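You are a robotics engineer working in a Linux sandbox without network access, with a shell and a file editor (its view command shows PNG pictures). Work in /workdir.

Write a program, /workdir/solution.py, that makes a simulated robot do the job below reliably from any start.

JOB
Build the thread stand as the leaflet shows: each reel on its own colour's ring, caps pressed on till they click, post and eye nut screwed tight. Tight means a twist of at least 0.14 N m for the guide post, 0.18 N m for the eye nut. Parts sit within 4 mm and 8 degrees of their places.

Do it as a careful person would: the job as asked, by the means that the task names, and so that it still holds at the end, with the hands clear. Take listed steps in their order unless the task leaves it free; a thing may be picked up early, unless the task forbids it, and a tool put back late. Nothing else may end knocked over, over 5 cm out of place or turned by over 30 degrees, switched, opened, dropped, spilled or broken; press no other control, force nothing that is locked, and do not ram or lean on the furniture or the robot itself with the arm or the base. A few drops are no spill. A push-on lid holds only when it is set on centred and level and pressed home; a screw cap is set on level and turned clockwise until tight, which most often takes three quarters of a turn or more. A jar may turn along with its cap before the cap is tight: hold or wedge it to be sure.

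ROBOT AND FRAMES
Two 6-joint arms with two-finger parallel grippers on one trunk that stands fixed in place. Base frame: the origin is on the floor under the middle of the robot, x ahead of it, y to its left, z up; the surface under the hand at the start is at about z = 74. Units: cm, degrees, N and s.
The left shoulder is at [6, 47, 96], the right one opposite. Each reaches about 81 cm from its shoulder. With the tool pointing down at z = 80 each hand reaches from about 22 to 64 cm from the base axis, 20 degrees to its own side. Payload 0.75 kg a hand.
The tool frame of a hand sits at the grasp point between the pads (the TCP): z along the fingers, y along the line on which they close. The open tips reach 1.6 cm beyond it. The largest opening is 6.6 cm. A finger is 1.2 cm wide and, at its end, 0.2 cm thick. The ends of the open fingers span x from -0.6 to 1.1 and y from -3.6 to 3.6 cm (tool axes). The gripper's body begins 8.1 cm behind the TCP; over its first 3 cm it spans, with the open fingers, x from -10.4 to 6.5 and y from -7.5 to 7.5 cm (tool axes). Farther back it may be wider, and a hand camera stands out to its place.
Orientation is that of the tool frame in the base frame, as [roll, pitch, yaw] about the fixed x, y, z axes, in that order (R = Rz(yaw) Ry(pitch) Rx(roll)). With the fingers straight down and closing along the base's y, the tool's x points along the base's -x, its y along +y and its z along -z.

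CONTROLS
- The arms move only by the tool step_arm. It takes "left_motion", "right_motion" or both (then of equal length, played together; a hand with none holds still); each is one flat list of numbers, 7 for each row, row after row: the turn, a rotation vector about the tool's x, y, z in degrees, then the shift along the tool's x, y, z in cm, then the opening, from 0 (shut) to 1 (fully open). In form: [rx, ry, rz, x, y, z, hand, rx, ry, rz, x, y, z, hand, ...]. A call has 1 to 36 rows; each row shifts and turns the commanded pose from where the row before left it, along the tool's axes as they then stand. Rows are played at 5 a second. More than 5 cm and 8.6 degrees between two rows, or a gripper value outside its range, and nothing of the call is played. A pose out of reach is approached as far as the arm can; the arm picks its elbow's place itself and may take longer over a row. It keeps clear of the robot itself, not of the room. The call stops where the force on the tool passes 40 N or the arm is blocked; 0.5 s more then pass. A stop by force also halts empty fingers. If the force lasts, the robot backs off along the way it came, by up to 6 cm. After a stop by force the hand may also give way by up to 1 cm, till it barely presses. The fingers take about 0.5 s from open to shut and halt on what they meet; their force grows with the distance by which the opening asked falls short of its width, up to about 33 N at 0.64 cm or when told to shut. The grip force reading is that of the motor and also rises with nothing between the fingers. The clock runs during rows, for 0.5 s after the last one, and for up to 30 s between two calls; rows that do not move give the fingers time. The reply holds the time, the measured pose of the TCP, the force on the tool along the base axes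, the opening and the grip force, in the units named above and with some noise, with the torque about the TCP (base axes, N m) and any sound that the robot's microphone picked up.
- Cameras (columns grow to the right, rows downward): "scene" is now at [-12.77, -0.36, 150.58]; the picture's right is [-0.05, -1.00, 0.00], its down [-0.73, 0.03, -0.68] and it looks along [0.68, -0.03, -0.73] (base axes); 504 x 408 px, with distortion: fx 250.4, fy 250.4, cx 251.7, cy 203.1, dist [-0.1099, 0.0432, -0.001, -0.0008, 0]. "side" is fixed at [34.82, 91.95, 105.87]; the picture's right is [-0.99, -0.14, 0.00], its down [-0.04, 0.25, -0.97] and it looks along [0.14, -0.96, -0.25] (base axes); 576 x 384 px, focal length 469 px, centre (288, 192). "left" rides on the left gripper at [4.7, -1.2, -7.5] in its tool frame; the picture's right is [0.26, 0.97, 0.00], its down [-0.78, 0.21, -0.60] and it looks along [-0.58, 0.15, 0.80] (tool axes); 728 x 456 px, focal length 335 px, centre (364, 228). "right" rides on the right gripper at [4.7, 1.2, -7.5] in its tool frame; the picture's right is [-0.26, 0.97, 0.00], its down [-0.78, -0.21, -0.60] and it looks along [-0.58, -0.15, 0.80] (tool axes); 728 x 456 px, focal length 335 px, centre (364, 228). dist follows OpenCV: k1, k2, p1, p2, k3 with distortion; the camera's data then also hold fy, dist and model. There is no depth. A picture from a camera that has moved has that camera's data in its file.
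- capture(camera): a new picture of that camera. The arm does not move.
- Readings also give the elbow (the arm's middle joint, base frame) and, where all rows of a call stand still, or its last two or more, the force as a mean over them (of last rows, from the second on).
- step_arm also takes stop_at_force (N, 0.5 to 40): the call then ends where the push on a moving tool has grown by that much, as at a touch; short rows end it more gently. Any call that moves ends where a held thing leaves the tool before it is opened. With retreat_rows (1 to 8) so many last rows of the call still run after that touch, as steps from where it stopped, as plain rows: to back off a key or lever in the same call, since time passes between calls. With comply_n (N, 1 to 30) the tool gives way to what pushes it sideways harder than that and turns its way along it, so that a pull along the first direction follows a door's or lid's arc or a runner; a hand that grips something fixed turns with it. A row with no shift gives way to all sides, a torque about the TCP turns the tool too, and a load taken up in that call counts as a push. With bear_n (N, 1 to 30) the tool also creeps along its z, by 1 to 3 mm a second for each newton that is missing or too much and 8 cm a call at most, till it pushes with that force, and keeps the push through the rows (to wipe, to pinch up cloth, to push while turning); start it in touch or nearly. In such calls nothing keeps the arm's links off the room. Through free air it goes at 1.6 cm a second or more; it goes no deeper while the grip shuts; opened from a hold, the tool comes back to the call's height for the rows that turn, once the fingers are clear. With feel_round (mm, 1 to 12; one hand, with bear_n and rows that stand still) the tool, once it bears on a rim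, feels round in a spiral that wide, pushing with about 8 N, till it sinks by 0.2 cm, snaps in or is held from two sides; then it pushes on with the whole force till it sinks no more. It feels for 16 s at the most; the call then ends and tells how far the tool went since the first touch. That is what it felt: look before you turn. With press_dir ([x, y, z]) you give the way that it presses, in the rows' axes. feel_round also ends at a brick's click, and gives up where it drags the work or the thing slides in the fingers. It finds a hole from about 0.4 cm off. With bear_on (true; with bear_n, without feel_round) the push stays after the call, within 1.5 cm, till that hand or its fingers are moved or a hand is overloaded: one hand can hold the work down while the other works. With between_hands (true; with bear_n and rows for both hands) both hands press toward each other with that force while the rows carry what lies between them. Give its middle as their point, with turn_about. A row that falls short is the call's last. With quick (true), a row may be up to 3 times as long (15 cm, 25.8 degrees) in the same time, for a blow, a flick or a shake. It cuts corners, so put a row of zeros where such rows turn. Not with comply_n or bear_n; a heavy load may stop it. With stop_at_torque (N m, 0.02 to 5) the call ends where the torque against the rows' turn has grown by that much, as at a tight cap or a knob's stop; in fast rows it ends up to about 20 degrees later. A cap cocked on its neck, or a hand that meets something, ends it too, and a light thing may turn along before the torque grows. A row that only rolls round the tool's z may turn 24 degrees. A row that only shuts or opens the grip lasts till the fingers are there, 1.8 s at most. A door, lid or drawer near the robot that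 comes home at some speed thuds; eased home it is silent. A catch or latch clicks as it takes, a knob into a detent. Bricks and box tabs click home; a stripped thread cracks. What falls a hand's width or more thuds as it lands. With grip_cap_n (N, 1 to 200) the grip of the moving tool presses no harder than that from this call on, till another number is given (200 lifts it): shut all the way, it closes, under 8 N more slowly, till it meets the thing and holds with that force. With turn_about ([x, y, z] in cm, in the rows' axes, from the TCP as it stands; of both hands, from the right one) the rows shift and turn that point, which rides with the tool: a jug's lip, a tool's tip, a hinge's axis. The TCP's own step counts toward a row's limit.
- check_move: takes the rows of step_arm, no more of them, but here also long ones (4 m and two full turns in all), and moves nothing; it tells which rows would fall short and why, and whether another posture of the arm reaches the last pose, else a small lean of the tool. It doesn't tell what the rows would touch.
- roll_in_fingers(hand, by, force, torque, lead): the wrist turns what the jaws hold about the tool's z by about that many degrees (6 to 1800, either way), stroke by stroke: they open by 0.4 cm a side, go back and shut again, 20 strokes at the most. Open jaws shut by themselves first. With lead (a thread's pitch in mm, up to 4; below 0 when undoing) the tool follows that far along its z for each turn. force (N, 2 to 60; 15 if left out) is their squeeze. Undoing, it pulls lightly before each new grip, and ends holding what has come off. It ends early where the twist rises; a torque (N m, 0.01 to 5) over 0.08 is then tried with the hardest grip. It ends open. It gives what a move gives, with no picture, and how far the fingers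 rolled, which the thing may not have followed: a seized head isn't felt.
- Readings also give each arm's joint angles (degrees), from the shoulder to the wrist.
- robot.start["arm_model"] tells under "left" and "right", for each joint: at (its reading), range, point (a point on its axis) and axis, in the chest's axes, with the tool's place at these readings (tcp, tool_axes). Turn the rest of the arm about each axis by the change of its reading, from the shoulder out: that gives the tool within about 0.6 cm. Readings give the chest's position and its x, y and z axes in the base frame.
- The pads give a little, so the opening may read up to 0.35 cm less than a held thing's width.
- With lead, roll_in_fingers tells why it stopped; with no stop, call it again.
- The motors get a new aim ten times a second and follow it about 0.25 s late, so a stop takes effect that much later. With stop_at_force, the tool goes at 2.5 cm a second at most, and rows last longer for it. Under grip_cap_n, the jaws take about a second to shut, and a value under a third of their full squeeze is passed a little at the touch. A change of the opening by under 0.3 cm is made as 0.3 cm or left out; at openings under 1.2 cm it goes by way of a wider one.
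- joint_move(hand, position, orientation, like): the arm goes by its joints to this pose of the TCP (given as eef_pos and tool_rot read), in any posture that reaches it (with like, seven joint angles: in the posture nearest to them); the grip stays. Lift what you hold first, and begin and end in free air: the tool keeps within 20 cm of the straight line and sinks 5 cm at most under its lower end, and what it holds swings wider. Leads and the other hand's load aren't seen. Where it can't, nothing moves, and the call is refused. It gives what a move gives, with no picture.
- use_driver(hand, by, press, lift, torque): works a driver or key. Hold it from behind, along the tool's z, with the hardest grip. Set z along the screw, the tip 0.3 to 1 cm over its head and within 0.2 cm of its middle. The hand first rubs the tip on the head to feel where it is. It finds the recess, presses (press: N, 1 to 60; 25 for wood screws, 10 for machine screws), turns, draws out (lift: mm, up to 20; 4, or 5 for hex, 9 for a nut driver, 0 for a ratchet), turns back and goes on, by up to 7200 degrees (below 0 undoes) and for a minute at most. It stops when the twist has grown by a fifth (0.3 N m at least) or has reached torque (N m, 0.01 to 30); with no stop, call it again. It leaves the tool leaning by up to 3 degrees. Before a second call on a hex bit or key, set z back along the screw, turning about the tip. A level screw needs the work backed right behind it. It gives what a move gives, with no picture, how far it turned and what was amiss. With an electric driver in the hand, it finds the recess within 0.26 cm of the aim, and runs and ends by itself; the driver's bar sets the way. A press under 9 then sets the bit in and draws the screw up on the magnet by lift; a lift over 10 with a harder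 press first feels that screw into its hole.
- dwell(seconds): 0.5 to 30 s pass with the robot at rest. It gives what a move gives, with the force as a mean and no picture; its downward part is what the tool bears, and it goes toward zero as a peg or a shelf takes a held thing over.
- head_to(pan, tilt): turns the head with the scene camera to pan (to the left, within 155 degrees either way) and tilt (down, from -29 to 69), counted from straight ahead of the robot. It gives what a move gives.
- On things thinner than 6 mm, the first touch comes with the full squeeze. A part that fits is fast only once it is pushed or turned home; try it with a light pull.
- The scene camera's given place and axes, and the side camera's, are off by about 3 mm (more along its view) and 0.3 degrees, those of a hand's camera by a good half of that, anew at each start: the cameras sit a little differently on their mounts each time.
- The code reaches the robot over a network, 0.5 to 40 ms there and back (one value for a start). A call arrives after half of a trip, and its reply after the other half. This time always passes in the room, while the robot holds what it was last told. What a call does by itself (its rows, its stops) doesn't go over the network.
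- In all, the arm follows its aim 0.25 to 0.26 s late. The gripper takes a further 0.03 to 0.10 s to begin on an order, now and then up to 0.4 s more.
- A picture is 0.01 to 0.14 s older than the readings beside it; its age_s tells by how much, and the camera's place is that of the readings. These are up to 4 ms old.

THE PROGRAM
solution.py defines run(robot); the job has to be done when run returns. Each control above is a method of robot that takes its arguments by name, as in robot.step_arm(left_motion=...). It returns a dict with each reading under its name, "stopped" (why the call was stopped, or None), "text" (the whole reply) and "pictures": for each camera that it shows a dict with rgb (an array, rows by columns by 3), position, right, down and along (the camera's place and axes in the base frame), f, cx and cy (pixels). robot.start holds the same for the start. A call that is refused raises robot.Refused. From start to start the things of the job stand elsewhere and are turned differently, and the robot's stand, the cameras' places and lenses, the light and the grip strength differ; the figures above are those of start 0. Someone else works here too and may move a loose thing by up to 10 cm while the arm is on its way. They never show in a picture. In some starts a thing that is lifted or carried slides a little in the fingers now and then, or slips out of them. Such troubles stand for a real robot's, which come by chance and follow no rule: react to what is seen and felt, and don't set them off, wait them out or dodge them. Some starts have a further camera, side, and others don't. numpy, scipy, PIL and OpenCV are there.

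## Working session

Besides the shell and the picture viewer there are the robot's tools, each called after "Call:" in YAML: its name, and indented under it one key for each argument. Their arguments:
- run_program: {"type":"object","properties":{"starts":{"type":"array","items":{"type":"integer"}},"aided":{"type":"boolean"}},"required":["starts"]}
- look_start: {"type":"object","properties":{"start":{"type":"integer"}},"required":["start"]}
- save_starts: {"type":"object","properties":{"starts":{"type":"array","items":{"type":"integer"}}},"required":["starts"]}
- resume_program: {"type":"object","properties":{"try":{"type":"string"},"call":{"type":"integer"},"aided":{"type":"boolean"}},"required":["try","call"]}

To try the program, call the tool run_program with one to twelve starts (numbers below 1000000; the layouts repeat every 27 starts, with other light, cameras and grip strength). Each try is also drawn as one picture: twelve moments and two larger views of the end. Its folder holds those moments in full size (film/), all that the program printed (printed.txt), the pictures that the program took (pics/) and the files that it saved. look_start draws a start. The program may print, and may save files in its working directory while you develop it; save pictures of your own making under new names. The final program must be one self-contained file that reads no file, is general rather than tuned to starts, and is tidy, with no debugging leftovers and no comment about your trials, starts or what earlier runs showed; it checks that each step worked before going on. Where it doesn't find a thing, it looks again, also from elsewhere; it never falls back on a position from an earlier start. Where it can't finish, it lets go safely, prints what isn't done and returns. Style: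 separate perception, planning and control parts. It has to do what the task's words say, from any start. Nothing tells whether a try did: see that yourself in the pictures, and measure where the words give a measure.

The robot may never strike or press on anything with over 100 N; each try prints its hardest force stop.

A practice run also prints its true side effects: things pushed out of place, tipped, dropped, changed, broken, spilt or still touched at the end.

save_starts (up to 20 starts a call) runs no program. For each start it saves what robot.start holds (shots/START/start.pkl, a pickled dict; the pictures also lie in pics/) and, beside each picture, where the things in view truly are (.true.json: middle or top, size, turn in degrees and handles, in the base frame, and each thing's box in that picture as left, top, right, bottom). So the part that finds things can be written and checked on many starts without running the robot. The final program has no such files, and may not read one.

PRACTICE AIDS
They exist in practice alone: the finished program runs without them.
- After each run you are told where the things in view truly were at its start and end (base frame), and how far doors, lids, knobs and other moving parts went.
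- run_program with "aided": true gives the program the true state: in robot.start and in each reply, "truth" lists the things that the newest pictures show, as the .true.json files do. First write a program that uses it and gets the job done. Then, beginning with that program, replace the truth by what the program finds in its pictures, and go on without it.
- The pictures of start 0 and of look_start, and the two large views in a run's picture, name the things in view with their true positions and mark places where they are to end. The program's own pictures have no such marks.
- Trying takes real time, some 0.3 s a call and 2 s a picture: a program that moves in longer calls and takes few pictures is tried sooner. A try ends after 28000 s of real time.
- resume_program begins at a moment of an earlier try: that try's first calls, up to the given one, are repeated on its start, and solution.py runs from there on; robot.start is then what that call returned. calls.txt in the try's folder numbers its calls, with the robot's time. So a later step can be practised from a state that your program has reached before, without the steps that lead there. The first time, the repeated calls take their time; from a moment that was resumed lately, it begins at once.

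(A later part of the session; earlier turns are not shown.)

```bash
cd /workdir; cat src/a_head.py src/b_kin.py src/m_hand.py
```

```text
"""Builds the thread stand with a two-armed robot.

Units are cm, radians (degrees where named so) and newtons.  The file has five
parts: kinematics, shapes, perception, planning and control; the job is at the end.
"""
import collections
import copy
import functools
import itertools
import math

import cv2
import numpy as np
from numpy.lib.stride_tricks import sliding_window_view
from scipy.optimize import least_squares
from scipy.spatial import ConvexHull
from scipy.spatial.transform import Rotation

UP = np.array([0.0, 0.0, 1.0])
SIDES = ("left", "right")


class Trouble(Exception):
    """A step didn't work."""


# =============================================================================
# Kinematics
# =============================================================================

def unit(v):
    return v / np.linalg.norm(v, axis=-1, keepdims=True)


def exp_rot(w):
    return Rotation.from_rotvec(w).as_matrix()


def log_rot(R):
    return Rotation.from_matrix(R).as_rotvec()


def rot_y(a):
    c, s = np.cos(a), np.sin(a)
    o = np.zeros_like(c)
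    return np.stack([c, o, s, o, o + 1, o, -s, o, c], -1).reshape(*o.shape, 3, 3)


def rot_z(a):
    c, s = np.cos(a), np.sin(a)
    o = np.zeros_like(c)
    return np.stack([c, -s, o, s, c, o, o, o, o + 1], -1).reshape(*o.shape, 3, 3)


def inverse(R):
    return np.swapaxes(R, -1, -2)


def level(heading):
    """The level direction with this heading."""
    return rot_z(heading)[..., 0]


def angle_between(a, b):
    return math.acos(np.clip(unit(a) @ unit(b), -1, 1))


def frame_about(axis):
    """Axes whose z is the given one and whose y lies level."""
    y = unit(np.cross(UP, axis)) if abs(axis[2]) < 0.9999 else unit(np.cross(axis, [1.0, 0, 0]))
    return np.array([np.cross(y, axis), y, axis]).T


def turn_onto(a, b):
    """The least turn that takes direction a to direction b."""
    normal = np.cross(a, b)
    return exp_rot(normal * angle_between(a, b) / max(np.linalg.norm(normal), 1e-9))


def tool_rot(heading, lean):
    """Fingers down, then leaning so that they point toward the heading."""
    return rot_z(heading) @ rot_y(np.pi - lean)


def grid(*ranges):
    """Every combination of the values, as one flat array for each range."""
    return [g.ravel() for g in np.meshgrid(*ranges, indexing="ij")]


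def picture_axes(picture):
    u, _, vt = np.linalg.svd(np.array([picture["right"], picture["down"], picture["along"]]).T)
    return u @ vt


def tool_reading(reply, side):
    R = Rotation.from_euler("xyz", reply[side + "_tool_rot"], degrees=True).as_matrix()
    return np.array(reply[side + "_eef_pos"]), R


class Chain:
    """One arm.  Joint vectors, single or stacked, hold what the motors read; `error`
    holds how the real arm differs: 6 joint zeros, the shoulder's shift (3) and tilt (2),
    and the hand camera's shift (3) and turn (3) on its mount."""

    ELBOW_BEND = math.atan2(6, 30)
    LOW = np.radians([-100, -90, 26, -150, 14, -165])
    HIGH = np.radians([100, 68, 160, 150, 120, 165])

    def __init__(self, start, side):
        model = start["arm_model"][side]
        point = np.array(model["point"])
        self.shoulder = point[1] + start["chest position"]
        self.upper = np.linalg.norm(point[3] - point[1])
        self.fore = np.linalg.norm(point[5] - point[3])
        self.hand = np.linalg.norm(model["tcp"] - point[5])
        self.error = np.zeros(17)
        p, R = tool_reading(start, side)
        eye = start["pictures"][side]
        self.eye_at = R.T @ (eye["position"] - p)
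        self.eye_rot = R.T @ picture_axes(eye)

    def ideal_links(self, q):
        """Elbow, wrist, TCP and tool axes of the ideal arm."""
        A = rot_z(q[..., 0])
        elbow = self.shoulder + self.upper * (A @ rot_y(q[..., 1] + self.ELBOW_BEND))[..., 2]
        A = A @ rot_y(q[..., 1] + q[..., 2])
        wrist = elbow + self.fore * A[..., 2]
        R = A @ rot_z(q[..., 3]) @ rot_y(q[..., 4]) @ rot_z(q[..., 5])
        return elbow, wrist, wrist + self.hand * R[..., 2], R

    def ideal_pose(self, q):
        return self.ideal_links(q)[2:]

    def ideal_joints(self, p, R):
        """Inverse kinematics of the ideal arm; beyond its reach the arm is stretched out."""
        x, y, z = np.moveaxis(p - self.hand * R[..., 2] - self.shoulder, -1, 0)
        cosine = (x * x + y * y + z * z - self.upper ** 2 - self.fore ** 2) / (2 * self.upper * self.fore)
        bend = np.arccos(np.clip(cosine, -1, 1))
        q1 = np.arctan2(y, x)
        q2 = (np.arctan2(np.hypot(x, y), z) - self.ELBOW_BEND
              - np.arctan2(self.fore * np.sin(bend), self.upper + self.fore * np.cos(bend)))
        q3 = bend + self.ELBOW_BEND
        M = inverse(rot_z(q1) @ rot_y(q2 + q3)) @ R
        return np.stack([q1, q2, q3, np.arctan2(M[..., 1, 2], M[..., 0, 2]),
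                         np.arccos(np.clip(M[..., 2, 2], -1, 1)), np.arctan2(M[..., 2, 1], -M[..., 2, 0])], -1)

    def pose(self, q, error=None):
        """Where the tool truly is at these readings."""
        e = self.error if error is None else error
        p, R = self.ideal_pose(q + e[:6])
        tilt = exp_rot([e[9], e[10], 0])
        return self.shoulder + e[6:9] + (p - self.shoulder) @ tilt.T, tilt @ R

    def eye(self, q, error=None):
        """Where the hand camera truly is at these readings."""
        e = self.error if error is None else error
        p, R = self.pose(q, e)
        return p + R @ (self.eye_at + e[11:14]), R @ exp_rot(e[14:17]) @ self.eye_rot

    def solve(self, p, R):
        """The readings that truly put the tool there; see `slack`."""
        e = self.error
        tilt = exp_rot([-e[9], -e[10], 0])
        return self.ideal_joints(self.shoulder + (p - self.shoulder - e[6:9]) @ tilt.T, tilt @ R) - e[:6]

    def slack(self, q):
        """How far the joints are from their limits; below 0 the pose is not to be had."""
        return np.minimum(q - self.LOW, self.HIGH - q).min(-1)

    def stretch(self, q):
        """How far the wrist is from the shoulder."""
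        return (self.upper + self.fore) * np.cos((q[..., 2] + self.error[2] - self.ELBOW_BEND) / 2)

    def jacobian(self, q, point):
        """Shift of a point that rides with the tool, and the tool's turn, per joint."""
        q = q + self.error[:6]
        elbow, wrist, _, R = self.ideal_links(q)
        A = rot_z(q[0])
        B = A @ rot_y(q[1] + q[2]) @ rot_z(q[3])
        axes = np.array([UP, A[:, 1], A[:, 1], B[:, 2], B[:, 1], R[:, 2]])
        pivots = np.array([self.shoulder, self.shoulder, elbow, wrist, wrist, wrist]) + self.error[6:9]
        return np.vstack([np.cross(axes, point - pivots).T, axes.T])


# =============================================================================
# Control
# =============================================================================

class Hand:
    """Moves one arm so that the real tool, not the read one, gets where it is sent."""

    FRICTION = np.radians([0.2, 0.6, 0.55, 0.3, 0.15, 0.4])   # how far a moving joint trails its aim
    RUN_UP = np.radians([0.2, 0.5, 0.5, 0.3, -0.5, 0.3])       # a move that is sure to free each joint
    STIFFNESS = np.array([43, 265, 227, 10.4, 37, 10.4])       # N m per radian

    def __init__(self, robot, side):
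        self.robot, self.side = robot, side
        self.chain = Chain(robot.start, side)
        self.sag = np.zeros(6)          # aim minus reading, friction apart
        self.held = None                # the part between the fingers, in the tool frame
        self.clicked = False            # whether a push fit has been heard to go home
        self.take(robot.start, rebase=True)
        self.opening = self.width

    @property
    def width(self):
        return self.reply[self.side + "_grip_width"]

    @property
    def force(self):
        return np.array(self.reply.get(self.side + "_mean force", self.reply[self.side + "_ft_force"]))

    @property
    def aim(self):
        """What the motors are told."""
        return self.chain.ideal_joints(*self.command)

    def pose(self):
        return self.chain.pose(self.q)

    def place(self, point):
        """Where a point of the tool is."""
        p, R = self.pose()
        return p + R @ point

    def has_part(self):
        """Are the fingers as far apart as the part that they should hold is wide?"""
        return self.held is not None and abs(self.width - 2 * self.held.shape.radius + 0.1) < 0.35

    def solids(self):
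        """The whole arm, roughly."""
        elbow, wrist, _, _ = self.chain.ideal_links(self.q + self.chain.error[:6])
        hand = [block.placed(*self.pose()) for block in Gripper.fingers(self.width) + Gripper.BODY]
        return [link(self.chain.shoulder, elbow, 7), link(elbow, wrist, 5), *hand]

    def take(self, reply, rebase=False):
        """Take in a reply's readings; after a stop the aim starts anew from them."""
        self.reply = reply
        self.clicked |= any(line.startswith("heard") and "snap" in line for line in reply["text"].splitlines())
        self.q = self.chain.ideal_joints(*tool_reading(reply, self.side))
        if rebase or reply["stopped"] or "out of reach" in reply["text"]:
            self.goal = self.q.copy()   # where the joints should be
            self.command = self.chain.ideal_pose(self.q)
            self.way = np.zeros(6)      # the way each joint moved last
            return False
        return True

    def look(self):
        picture = self.robot.capture(camera=self.side)["pictures"][self.side]
        R = picture_axes(picture) @ self.chain.eye_rot.T
        self.q = self.chain.ideal_joints(picture["position"] - R @ self.chain.eye_at, R)
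        return HandView(picture, self.chain, self.q, self.width)

    def play(self, aims, rest=0, **options):
        """One row for each aim, more where a row would be too long.  Rows count in hundredths."""
        opening = min(1.0, max(0.0, self.opening / Gripper.WIDEST))
        rows, after, pace = [], [], 3 if options.get("quick") else 1
        p, R = self.command
        for goal, axes in zip(*self.chain.ideal_pose(np.reshape(aims, (-1, 6)))):
            length = max(np.linalg.norm(goal - p) / 4.8, np.degrees(np.linalg.norm(log_rot(R.T @ axes))) / 8.4)
            for left in range(int(length / pace) + 1, 0, -1):
                turn, shift = np.round([np.degrees(log_rot(R.T @ axes)) / left, R.T @ (goal - p) / left], 2)
                p, R = p + R @ shift, R @ exp_rot(np.radians(turn))
                rows.append([*turn, *shift, opening])
                after.append((p, R))
        rows += [[0, 0, 0, 0, 0, 0, opening]] * rest
        after += [(p, R)] * rest
        for batch in np.array_split(np.arange(len(rows)), math.ceil(len(rows) / 36)):
            motion = [float(v) for k in batch for v in rows[k]]
            try:
                reply = self.robot.step_arm(**{self.side + "_motion": motion}, **options)
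            except self.robot.Refused as refusal:
                raise Trouble(f"the {self.side} hand's move was refused: {refusal}") from refusal
            self.command = after[batch[-1]]
            if not self.take(reply):
                raise Trouble(f"the {self.side} hand stopped: {reply['stopped'] or 'out of reach'}")

    def follow(self, path, rest=1, free=True, press=0.0, **options):
        """Go through these joint vectors, leading each joint by its friction.  With `press`,
        the shoulder bears down with at least so many newtons all the way."""
        aims, moved = [], np.zeros(6)
        for q in path:
            step = q - self.goal
            moved = np.where(step * moved >= 0, moved + step, step)
            self.way = np.clip(self.way + step / np.radians(0.05), -1, 1)
            self.goal = q.copy()
            aims.append(q + self.sag + self.FRICTION * self.way)
            if press:
                aims[-1][1] += self.FRICTION[1] * (1 - self.way[1]) + self.load(Gripper.PAD, -press * UP)[1]
        self.play(aims, rest, **options)
        if free:
            sure = np.abs(moved) > np.radians(1.0)
            self.sag = self.sag + np.clip(self.goal - self.q, -0.01, 0.01) * np.where(sure, 0.5, 0.0)

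    def travel(self, room, q, margin):
        """Go to these joints over whatever is in the way.  False if no free way is found."""
        for gap in (margin, 0.7 * margin, 0.4 * margin):
            legs = route(self.chain, room, self.goal, q, max(self.opening, self.width), self.held, gap)
            if legs:
                break
        else:
            return False
        legs = [leg for leg in legs if np.abs(leg[-1] - leg[0]).max() > 1e-3]
        if legs:
            self.follow(np.vstack(legs), free=False)
            for _ in range(2):
                miss = np.clip(self.goal - self.q, -0.04, 0.04)
                self.sag = self.sag + 0.8 * miss
                if np.linalg.norm(self.pose()[0] - self.chain.pose(self.goal)[0]) < 0.6:
                    break
                self.way = np.where(np.abs(miss) > 0.005, np.sign(miss), self.way)
                self.follow([self.goal], free=False)
        return True

    def line(self, p, R=None, step=2.5, **options):
        """Straight line of the TCP, `step` cm a row."""
        p0, R0 = self.chain.pose(self.goal)
        turn = log_rot(R0.T @ (R0 if R is None else R))
        n = int(max(np.linalg.norm(p - p0) / step, np.degrees(np.linalg.norm(turn)) / 7)) + 1
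        t = np.arange(1, n + 1)[:, None] / n
        self.follow(self.joints_for(p0 + (p - p0) * t, R0 @ exp_rot(turn * t)), **options)

    def turn(self, point, angle, sink=0.0, press=0.0):
        """Turn clockwise about the upright through a point of the tool."""
        p, R = self.chain.pose(self.goal)
        poses = turning(R, point, p + R @ point, angle, sink, 15)
        self.follow(self.joints_for(*poses), free=False, press=press, quick=bool(abs(angle) > 0.2))

    def joints_for(self, p, R):
        q = self.chain.solve(p, R)
        if np.min(self.chain.slack(q)) < min(0.0, self.chain.slack(self.goal)) - 0.12:
            raise Trouble(f"the {self.side} hand doesn't reach there")
        return q

    def trim(self, p, R, point, tolerance=0.05, height=0.2, slide=UP, tries=9):
        """Bring a point of the tool to where it is at the pose p, R, or up to `height` above
        or below that along `slide`.  Joints stick when they are sent only a little way, so
        each try backs off upward and comes anew.  True if it got there."""
        self.goal, sag = self.joints_for(p, R), self.sag
        for k in range(tries + 1):
            miss = p + R @ point - self.place(point)
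            if np.linalg.norm(miss - slide * miss[2] / slide[2]) < tolerance * (1 + k / 6) and abs(miss[2]) < height:
                return True
            if k < tries:
                self.way = np.sign(self.RUN_UP)
                near, far = self.FRICTION * self.way, -self.FRICTION * self.way - self.RUN_UP
                self.play(self.goal + self.sag + np.vstack([far, np.linspace(far, near, 3)]), 1)
                self.sag = np.clip(self.sag + 0.6 * (self.goal - self.q), sag - 0.015, sag + 0.015)
        self.sag = sag
        return False

    def dip(self, point):
        """How a point of the tool moves, per cm that it sinks, when the shoulder alone is lowered."""
        way = self.chain.jacobian(self.q, self.place(point))[:3, 1]
        return way / -way[2]

    def peck(self, point, z):
        """Take a point of the tool to that height, or against what is in the way, with a few
        newtons.  One joint alone does it, so that friction can't bend the way."""
        at = self.place(point)
        self.goal, self.way = self.q.copy(), np.sign(at[2] - z) * np.eye(6)[1]
        self.goal[1] += (z - at[2]) / self.chain.jacobian(self.q, at)[2, 1]
        aims = np.linspace(self.q, self.goal, 4)[1:] + self.sag + self.FRICTION * self.way
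        self.play(aims, 1)

    def load(self, point, force):
        """The lead that the joints need to push with that force at a point of the tool."""
        return self.chain.jacobian(self.q, self.place(point))[:3].T @ force / 100 / self.STIFFNESS

    def bear(self, point, z, force, step):
        """Take a point of the tool straight down toward that height, pushing harder
        where it sticks, until it stays with that force or a click is heard."""
        R = self.chain.pose(self.goal)[1]
        line, drift, push, stays = self.place(point)[:2], np.zeros(2), 0.0, 0
        for _ in range(int((self.place(point)[2] - z) / step) + 14):
            before = self.place(point)
            sink = np.clip(before[2] - z, 0.1, step)
            self.goal = self.joints_for(np.r_[line + drift, before[2] - sink] - R @ point, R)
            self.way = np.clip((self.goal - self.q) / np.radians(0.1), -1, 1)
            self.play([self.goal + self.sag + self.FRICTION * self.way + self.load(point, -push * UP)], 1)
            after = self.place(point)
            drift = np.clip(drift + 0.5 * (line - after[:2]), -0.3, 0.3)
            stuck = before[2] - after[2] < 0.4 * step
            stays = stays + 1 if stuck and push >= force else 0
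            if self.clicked or after[2] < z - 0.45 or stays > (after[2] > z + 0.2):
                break
            push = min(force, push + 4.0 * stuck)

    def draw(self, point, R, goal, tolerance):
        """Pull a gripped thing along until a point of the tool is at the goal."""
        start = self.place(point)
        lead, along = np.zeros(3), unit(goal - start)
        for _ in range(int(np.linalg.norm(goal - start)) + 14):
            at = self.place(point)
            if np.linalg.norm((goal - at)[:2]) < (tolerance if (goal - at) @ along > 0 else 1.5):
                return
            ahead = start + along * min((at - start) @ along + 1.2, np.linalg.norm(goal - start))
            self.goal = self.chain.solve(ahead + lead - R @ point, R)
            self.play(np.linspace(self.aim, self.goal + self.sag, 3)[1:])
            lead = lead + 0.6 * (ahead - self.place(point)) * [1, 1, 0]
            if np.linalg.norm(lead) > 7:
                break
        raise Trouble("the thing that is being drawn is stuck")

    def relax(self):
        """Stop pushing, and stay; the shoulder leans on its friction, so as not to lift."""
        self.goal, self.way = self.q.copy(), 0.7 * np.eye(6)[1]
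        self.play([self.goal + self.sag + self.FRICTION * self.way], 1)

    def grip(self, opening, force=200):
        self.opening = opening
        self.play([], 4 if force > 30 else 7, grip_cap_n=force)
        return self.width

    def twist(self, count=1):
        """The torque with which the hand turns clockwise, the wrist's friction included, as
        the mean of so many readings."""
        moments = [self.reply[self.side + "_moment"]]
        while len(moments) < count:
            self.play([], 1)
            moments.append(self.reply[self.side + "_moment"])
        return -np.mean(moments, 0) @ self.chain.ideal_pose(self.q)[1][:, 2]
```

```bash
cd /workdir; cat src/p_job.py src/q_work.py
```

```text
# =============================================================================
# The job
# =============================================================================

class Scout:
    """Both hands, what they know of the bench, and how they find out."""

    def __init__(self, robot):
        self.robot = robot
        self.hands = [Hand(robot, side) for side in SIDES]
        self.chains = [hand.chain for hand in self.hands]
        self.calibration = Calibration(dict(zip(SIDES, self.chains)))
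        self.bench = None
        self.album = []     # the hands' pictures of the survey
        self.whim = np.random.default_rng(0)    # so that a second look isn't from where the first one was

    def room(self, *without):
        return Room(self.bench.solids(*without))

    def airspace(self):
        return Room(self.bench.solids() + self.bench.doubtful())

    def parked(self, hand):
        return hand.chain.ideal_joints(hand.chain.shoulder * [1, 0.96, 1] + [25, 0, 8], tool_rot(0.0, 0.0))

    def is_parked(self, hand):
        return np.abs(hand.goal - self.parked(hand)).max() < 0.1

    def park(self, *hands):
        for hand in hands:
            if not (self.is_parked(hand) or hand.travel(self.airspace(), self.parked(hand), 3)):
                raise Trouble(f"the {hand.side} hand found no free way back")

    def move(self, hand, q, margin=2.5):
        """One hand works at a time, while the other waits at its side of the table."""
        self.park(*[other for other in self.hands if other is not hand])
        if not hand.travel(self.airspace(), q, margin):
            self.park(hand)
            if not hand.travel(self.airspace(), q, margin):
                raise Trouble(f"the {hand.side} hand found no free way")

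    def overview(self):
        picture = self.robot.capture(camera="scene")["pictures"]["scene"]
        return View(picture, picture["position"], picture_axes(picture), [s for h in self.hands for s in h.solids()])

    def find_bench(self):
        for hand in self.hands:
            up = rising(hand.chain, hand.goal, max(0.0, 106 - hand.pose()[0][2]))
            hand.opening = Gripper.WIDEST
            hand.follow(np.vstack([up, between(hand.chain, up[-1], self.parked(hand))]))
        for pan, tilt in ((0, 50), (12, 44), (-12, 56)):
            self.robot.head_to(pan=pan, tilt=tilt)
            view = self.overview()
            mat, base = find_mat(view), find_base(view, WORK_MIDDLE, WORK_HALF)
            if mat and base:
                Fit(base, [view], [], [0.5, 0.5, 0.01, 0.001, 0.001, 0.05], (4, 3))
                self.bench = Bench(mat, base, find_leaflet(view, mat))
                self.bench.loose = self.bench.stocked()
                return
        raise Trouble("the kit isn't to be seen")

    def sight_base(self, view, doubt):
        """Fit the base's rings in a hand's picture; `doubt` is how far off it may seem to be."""
        base = self.bench.base
        seen = find_base(view, base.at[:2], (10 + doubt, 10 + doubt), np.arange(-doubt, doubt + 0.1, 1.0),
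                         base.yaw + np.radians(np.arange(-2 * doubt, 2 * doubt + 1, 3)))
        if seen is None:
            return None
        fit = Fit(seen, [view], self.bench.screens(base), [2, 2, 2, 0.1, 0.1, 0.1], (10, 7, 5, 3, 2, 2))
        return fit if fit.support > 0.6 and fit.count > 150 else None

    def calibrate(self, hand):
        """Look at the base from postures that differ widely, the first ones from well above it."""
        for distances, margin, doubt in (((32, 38), 7, 6), ((20, 26, 32), 3, 2)):
            choices = viewpoints(hand.chain, self.airspace(), self.bench.base.at, distances, margin)
            choices = choices[np.abs(choices[:, 3]) < 1.5]
            for q in unlike(choices, hand.goal, 7) if doubt < 6 else choices[np.argsort(effort(hand.goal, choices))[:12:6]]:
                self.move(hand, q, margin)
                self.album.append(hand.look())
                fit = self.sight_base(self.album[-1], doubt)
                if fit:
                    self.calibration.add(hand.side, self.album[-1], fit)
                    self.bench.base = self.calibration.base
        if len(self.calibration.sightings[hand.side]) < 5:
            raise Trouble(f"the {hand.side} hand can't make out the base")

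    def refine_mat(self):
        bench = self.bench
        others = [part for part in bench.loose if part.shape not in (SPINDLE, POST)]
        views = [view.update() for view in self.album]
        Fit(bench.mat, views, bench.screens(), [0.7, 0.7, 0.01, 0.001, 0.001, 0.02], (12, 8, 5, 3))
        bench.loose = bench.stocked() + others

    def look_at(self, place, count=2, distances=(20, 24), slant=0.0):
        """Pictures of a place by one hand, from directions that differ, about `slant` off the upright."""
        room, screens = self.airspace(), [s for s in self.bench.screens() if s.gap(place) > 0.3]
        probes = place + np.vstack([circle(1.2, 0, 6)[0], [0, 0, 0]])
        options = []
        for hand in self.hands:
            q = viewpoints(hand.chain, room, place, distances, 2.5, (-30, -15, 0, 15, 30))
            eyes = np.reshape([hand.chain.eye(one)[0] for one in q], (-1, 3))
            aslant = 3 * np.square(np.arccos(unit(eyes - place)[:, 2]) - slant) + 0.5 * self.whim.random(len(q))
            cost = effort(hand.goal, q) + aslant + 2 * self.is_parked(hand)
            for i in np.argsort(cost)[:40]:
                hidden = 8 * np.any([screen.hides(probes, eyes[i]) for screen in screens], 0).mean()
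                options.append((cost[i] + hidden, hidden + aslant[i] / 2, hand, q[i], unit(eyes[i] - place)))
        if not options and distances[0] < 34:
            return self.look_at(place, count, np.add(distances, 8), slant)
        views = []
        while options and len(views) < count:
            _, _, hand, q, sight = min(options, key=lambda option: option[0])
            self.move(hand, q)
            views.append(hand.look())
            options = [(effort(q, o[3]) + o[1], *o[1:]) for o in options if o[2] is hand and angle_between(o[4], sight) > 0.33]
        return views

    def showing(self, views, point):
        """Those of the views that have the point well in sight."""
        around = [screen for screen in self.bench.screens() if screen.gap(point) > 1.5]
        return [view for view in views if view.shows(point[None], around, border=35)[0]]

    def recheck(self, views, place):
        """Follow the known parts round a place in these pictures.  Gives those that are gone."""
        bench, gone = self.bench, []
        for part in bench.loose:
            if np.linalg.norm((part.at - place)[:2]) < 12 and self.showing(views, part.at):
                fit = follow_up(part, self.showing(views, part.at), bench)
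                if fit.clear:
                    part.at, part.rot = fit.thing.at, fit.thing.rot
                elif fit.count > 40:
                    gone.append(part)
        bench.loose = [part for part in bench.loose if part not in gone]
        bench.lost += gone
        return gone

    def notice(self, views, place):
        """Bring what is known of the loose parts round a place up to date."""
        bench = self.bench
        leads = [(2, part.kind, part.at) for part in self.recheck(views, place)]
        for view in views:
            search = Search(view, bench, place[:2], (14, 14), 0.25)
            leads += [(value, kind, at) for kind in bench.missing() for value, at in search.spots(kind, 3) if value > 0.2]
        leads += [(0, kind, place) for kind in bench.missing()]
        tried, found = [], []
        for _, kind, at in sorted(leads, key=lambda lead: -lead[0]):
            fresh = all(k != kind or np.linalg.norm(at - a) > 1.2 for k, a in tried)
            if fresh and bench.base.inside(at) < 0 and self.showing(views, at) and all(p.gap(at) > 0.2 for p in bench.loose):
                tried.append((kind, at))
                found.append(identify(kind, self.showing(views, at), bench, at, 1.8))
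        for part in bench.lost:
            if np.linalg.norm((part.at - place)[:2]) < 12:
                if part.shape in (SPINDLE, POST) and part.axis[2] > 0.9:
                    fit = find_standing(part.shape, views, bench, part.along(0), 11)
                    found.append((fit.support * fit.clear, fit.thing))
                if bench.base.inside(place) > -1:
                    found.append(identify(part.kind, views, bench, bench.base.at + UP, 7, on_base=True))
        for score, part in sorted(found, key=lambda entry: -entry[0]):
            if score > 0.48 and part.kind in bench.missing() and not any(map(part.overlaps, bench.parts())):
                bench.add(part)

    def study(self, place):
        views = self.look_at(place)
        if views:
            self.notice(views, place)
        return views

    def hunt(self):
        """Find the parts whose places aren't known: first where the head's camera sees
        their colours, then wherever else they could lie.  Gives the pictures taken."""
        bench, views = self.bench, []
        self.park(*self.hands)
        search = Search(self.overview(), bench, WORK_MIDDLE, WORK_HALF, 0.3)
        leads = [(value, kind, at) for kind in bench.missing() for value, at in search.spots(kind)]
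        leads += [(0.15, part.kind, bench.base.at + UP) for part in bench.lost]
        for x, y in zip(*grid(np.arange(29.0, 68, 12.5), np.arange(-45.0, 46, 15))):
            at = np.array([x, y, Bench.FELT + 1])
            hidden = 1 - search.clear[np.linalg.norm(search.points - at, axis=-1) < 9].mean()
            near = max([1 - np.linalg.norm((part.at - at)[:2]) / 30 for part in bench.lost] + [0])
            if bench.may_hold(at) and all(sheet.gap(at) > 0 for sheet in bench.leaflet):
                leads.append((0.01 + 0.04 * (hidden + near), None, at))
        last = self.hands[1].pose()[0]
        while bench.missing():
            leads = [(value, kind, at) for value, kind, at in leads if value > 0
                     and (kind is None or kind in bench.missing() and all(part.gap(at) > 1.0 for part in bench.loose))]
            if not leads:
                break
            likely = min(0.5, 0.8 * max(value for value, _, _ in leads))
            lead = min((lead for lead in leads if lead[0] >= likely),
                       key=lambda lead: np.linalg.norm(lead[2] - last) + 40 * (lead[2][1] * last[1] < 0))
            last = lead[2]
            leads = [(value if np.linalg.norm(at - last) > 2 else 0.3 * value - 0.03, kind, at) for value, kind, at in leads]
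            views += self.study(last)
        return views

    def follow_base(self, views):
        """Follow the base, with all that is on it, to where these pictures show it.  False
        if they show that it has gone further."""
        base = copy.copy(self.bench.base)
        fit = Fit(base, views, self.bench.screens(self.bench.base) + self.carried(views[-1]),
                  [0.3, 0.3, 0.2, 0.006, 0.006, 0.03], (14, 9, 5, 3, 2))
        if fit.count > 40 and fit.support >= 0.45:
            self.bench.move_base(base)
        return fit.count <= 40 or fit.support >= 0.45

    def refit_base(self, views):
        if not self.follow_base(views):
            self.relocate_base()
            raise Trouble("the base wasn't where it had been")

    def carried(self, view):
        return [hand.held.placed(*hand.chain.pose(view.q)) for hand in self.hands if hand.held]

    def relocate_base(self):
        """Find the base anew, first with the head's camera and then with a hand's."""
        bench = self.bench
        self.park(*self.hands)
        bench.move_base(find_base(self.overview(), WORK_MIDDLE, WORK_HALF, bench=bench) or bench.base)
        for _ in range(3):
            for view in self.look_at(bench.base.at + 1.5 * UP, 1, (26, 30)):
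                yaws = bench.base.yaw + np.radians(np.arange(-12, 13, 3))
                bench.move_base(find_base(view, bench.base.at[:2], (15, 15), yaws=yaws, bench=bench) or bench.base)
                fit = Fit(copy.copy(bench.base), [view], bench.screens(bench.base),
                          [0.6, 0.6, 0.2, 0.004, 0.004, 0.06], (14, 10, 7, 5, 3, 2))
                if fit.support > 0.55 and fit.count > 70:
                    bench.move_base(Base([*fit.thing.at[:2], Bench.BASE_TOP], rot_z(fit.thing.yaw)))
                    return
        raise Trouble("the base isn't to be seen")

    def trace(self):
        """Find out what became of the parts that have gone missing."""
        bench = self.bench
        for part in bench.lost[:]:
            if part in bench.lost:
                self.study(np.r_[part.at[:2], bench.floor(part.at) + 1])
        if bench.lost:
            self.hunt()
        bench.lost = []

    def survey(self):
        self.calibration.add_place(self.bench.base, 0.6)
        for hand in self.hands:
            self.calibrate(hand)
        self.refine_mat()
        self.album += self.hunt()
        self.refine_mat()
        return True


class Mover(Scout):
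    """Takes things and sets them down."""

    def laden(self):
        """The hand that holds a part, if any."""
        return next((hand for hand in self.hands if hand.held), None)

    def reach_for(self, hand, part, hold, q, room):
        """Bring the open fingers round a part, following it by sight."""
        hand.opening = opening_for(part.shape)
        p, R = hand.chain.pose(q)
        back = standoff(hand.chain, room, self.room(), q, hand.opening, 4.5)
        self.move(hand, hand.chain.solve(p + back, R))
        planned, views = copy.copy(part), []
        for away in (1.8, 0):
            views.append(hand.look())
            fit = follow_up(part, views, self.bench)
            if not fit.clear:
                self.bench.loose.remove(part)
                self.bench.lost.append(part)
                raise Trouble(f"the {part.shape.name} wasn't where it had been")
            part.at, part.rot = fit.thing.at, fit.thing.rot
            if np.linalg.norm(part.at - planned.at) > 1.2 or angle_between(part.axis, planned.axis) > 0.25:
                raise Trouble(f"the {part.shape.name} lies otherwise than planned for")
            p, R = tool_for(hold, part, R)
            hand.line(p + away * unit(back), R, 1.2)
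        hand.trim(p, R, Gripper.PAD, 0.1, 0.12, tries=5)

    def take(self, hand, part, hold, q, room):
        self.reach_for(hand, part, hold, q, room)
        p, R = hand.pose()
        held = part.placed(-R.T @ p, R.T)
        hand.held = Part(part.shape, held.at * [1, 0, 1], held.axis * [1, 0, 1], part.kind)
        self.bench.loose.remove(part)
        hand.clicked = False
        hand.grip(0)
        self.check_grip(hand)
        hand.line(p + 3.5 * UP, R, 1.0)
        self.check_held(hand, hand.look(), 0.15)

    def check_grip(self, hand):
        if not hand.has_part():
            raise Trouble(f"the {hand.held.shape.name} isn't between the fingers as it should be")

    def check_held(self, hand, view, doubt=0.05):
        self.check_grip(hand)
        hand.held = held_in(view, hand.held, doubt)

    def let_go(self, hand):
        """Open the fingers and draw them back.  Gives the part, which counts as lost till it is seen."""
        hand.relax()
        part = hand.held.placed(*hand.pose())
        self.bench.lost.append(part)
        hand.held = None
        hand.grip(opening_for(part.shape))
        self.draw_back(hand, part)
        return part

    def draw_back(self, hand, part):
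        p, R = hand.pose()
        back = standoff(hand.chain, self.room(part), Room(self.bench.solids() + [part]), hand.q, hand.opening, 4.5)
        if hand.chain.slack(hand.chain.solve(p + back, R)) > -0.05:
            hand.line(p + back, R, 1.2)
        else:
            hand.follow(rising(hand.chain, hand.q, 4.5, 1.2))

    def set_down(self, hand, rest, q):
        p, R = hand.chain.pose(q)
        self.move(hand, hand.chain.solve(p + 2.5 * UP, R))
        self.check_held(hand, hand.look())
        p, R = tool_for(hand.held, rest, R)
        hand.line(p + 0.4 * UP, R, 1.0)
        hand.trim(p + 0.4 * UP, R, hand.held.at, 0.3, 0.2, tries=5)
        hand.peck(hand.held.at, rest.at[2] - 0.45)
        part = self.let_go(hand)
        fit = follow_up(part, [hand.look()], self.bench)
        if fit.clear:
            self.bench.lost.remove(part)
            self.bench.add(fit.thing)
        else:
            self.trace()

    def fetch(self, parts, seat, avoid):
        """Take the handiest of the parts.  Gives the hand and the plan for the part."""
        plans = []
        for part in parts:
            relay = Relay(self.chains, self.bench, part, seat, avoid)
            plans.append((*relay.first(part, direct=len(parts) > 1), part, relay))
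        cost, arm, hold, q, part, relay = min(plans, key=lambda plan: plan[0])
        if cost > 2.5 and len(parts) > 1:
            cost, arm, hold, q, part, relay = min(((*r.first(p), p, r) for *_, p, r in plans), key=lambda plan: plan[0])
        if not np.isfinite(cost):
            self.study(part.at)
            raise Trouble(f"no hand can get at the {part.shape.name}")
        if seat:
            seat.holds.append((arm, hold.axis))
        self.take(self.hands[arm], part, hold, q, relay.room)
        return self.hands[arm], relay

    def carry(self, parts, seat=None, avoid=None):
        """Bring the held part, or else one of these, a stage on.  Gives the hand and the
        joints for the seat once the part is held so that it can go there."""
        hand = self.laden()
        if hand:
            relay = Relay(self.chains, self.bench, hand.held, seat if seat and seat.kind == hand.held.kind else None, avoid)
        else:
            hand, relay = self.fetch(parts, seat, avoid)
        q, rest = relay.then(hand.chain, hand.held)
        if rest is None:
            return hand, q
        self.set_down(hand, rest, q)
        return None

    def haul(self, stops):
        """Draw the base over the mat by its stud."""
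        bench = self.bench
        rooms, plans = [self.room(bench.base, *bench.mounted())] * len(stops) + [self.room(bench.base)] * 2, []
        heading, lean = grid(np.radians(np.arange(0, 360, 15)), np.radians(np.arange(-36, 37, 6)))
        R = tool_rot(heading, lean)
        for hand in self.hands:
            cost = np.abs(lean) + 0.02 * np.linalg.norm(stops[-1] - hand.chain.shoulder)
            for room, at in zip(rooms, (*stops, bench.base.at + 6 * UP, bench.base.at)):
                q = hand.chain.solve(at + 0.45 * UP - R @ Gripper.PAD, R)
                cost = cost + np.where(hand.chain.slack(q) > 0.1, 0.05 * np.abs(q[:, 3]), np.inf)
                cost = cost + np.where(room.clearance(hand.chain, q, 2.4, 1.0) > 0.5, 0, np.inf)
            plans.append((cost.min(), hand, R[cost.argmin()]))
        cost, hand, R = min(plans, key=lambda plan: plan[0])
        if not np.isfinite(cost):
            raise Trouble("no hand can draw the base nearer")

        def over_stud(height):
            return bench.base.at + height * UP - R @ Gripper.PAD

        hand.opening = 2.4
        self.move(hand, hand.chain.solve(over_stud(6), R))
        self.refit_base([hand.look()])
        hand.line(over_stud(0.45), R, 1.2)
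        hand.trim(over_stud(0.45), R, Gripper.PAD, 0.1, 0.12, tries=5)
        try:
            if abs(hand.grip(0) - 2 * STUD.radius) > 0.3:
                raise Trouble("the fingers missed the base's stud")
            for stop in stops:
                hand.draw(Gripper.PAD, R, stop + 0.45 * UP, 0.6 if stop is stops[-1] else 1.5)
        finally:
            hand.relax()
            bench.move_base(Base([*hand.place(Gripper.PAD)[:2], Bench.BASE_TOP], bench.base.rot))
            hand.grip(2.4)
            hand.line(hand.pose()[0] + 5 * UP, step=1.5)
            self.relocate_base()

    def bring_base_near(self):
        """The hands can stand upright, as screwing needs, only over the near part of the mat."""
        bench = self.bench
        if is_handy(bench.base.at, self.chains, 2.0 if bench.mounted() else 0.8):
            return True
        stops = haul_plan(bench, self.chains)
        parts, avoid = in_the_way(bench, self.chains, stops)
        if parts or self.laden():
            self.carry(parts[:1], avoid=avoid)
        else:
            self.haul(stops)
        return False
```

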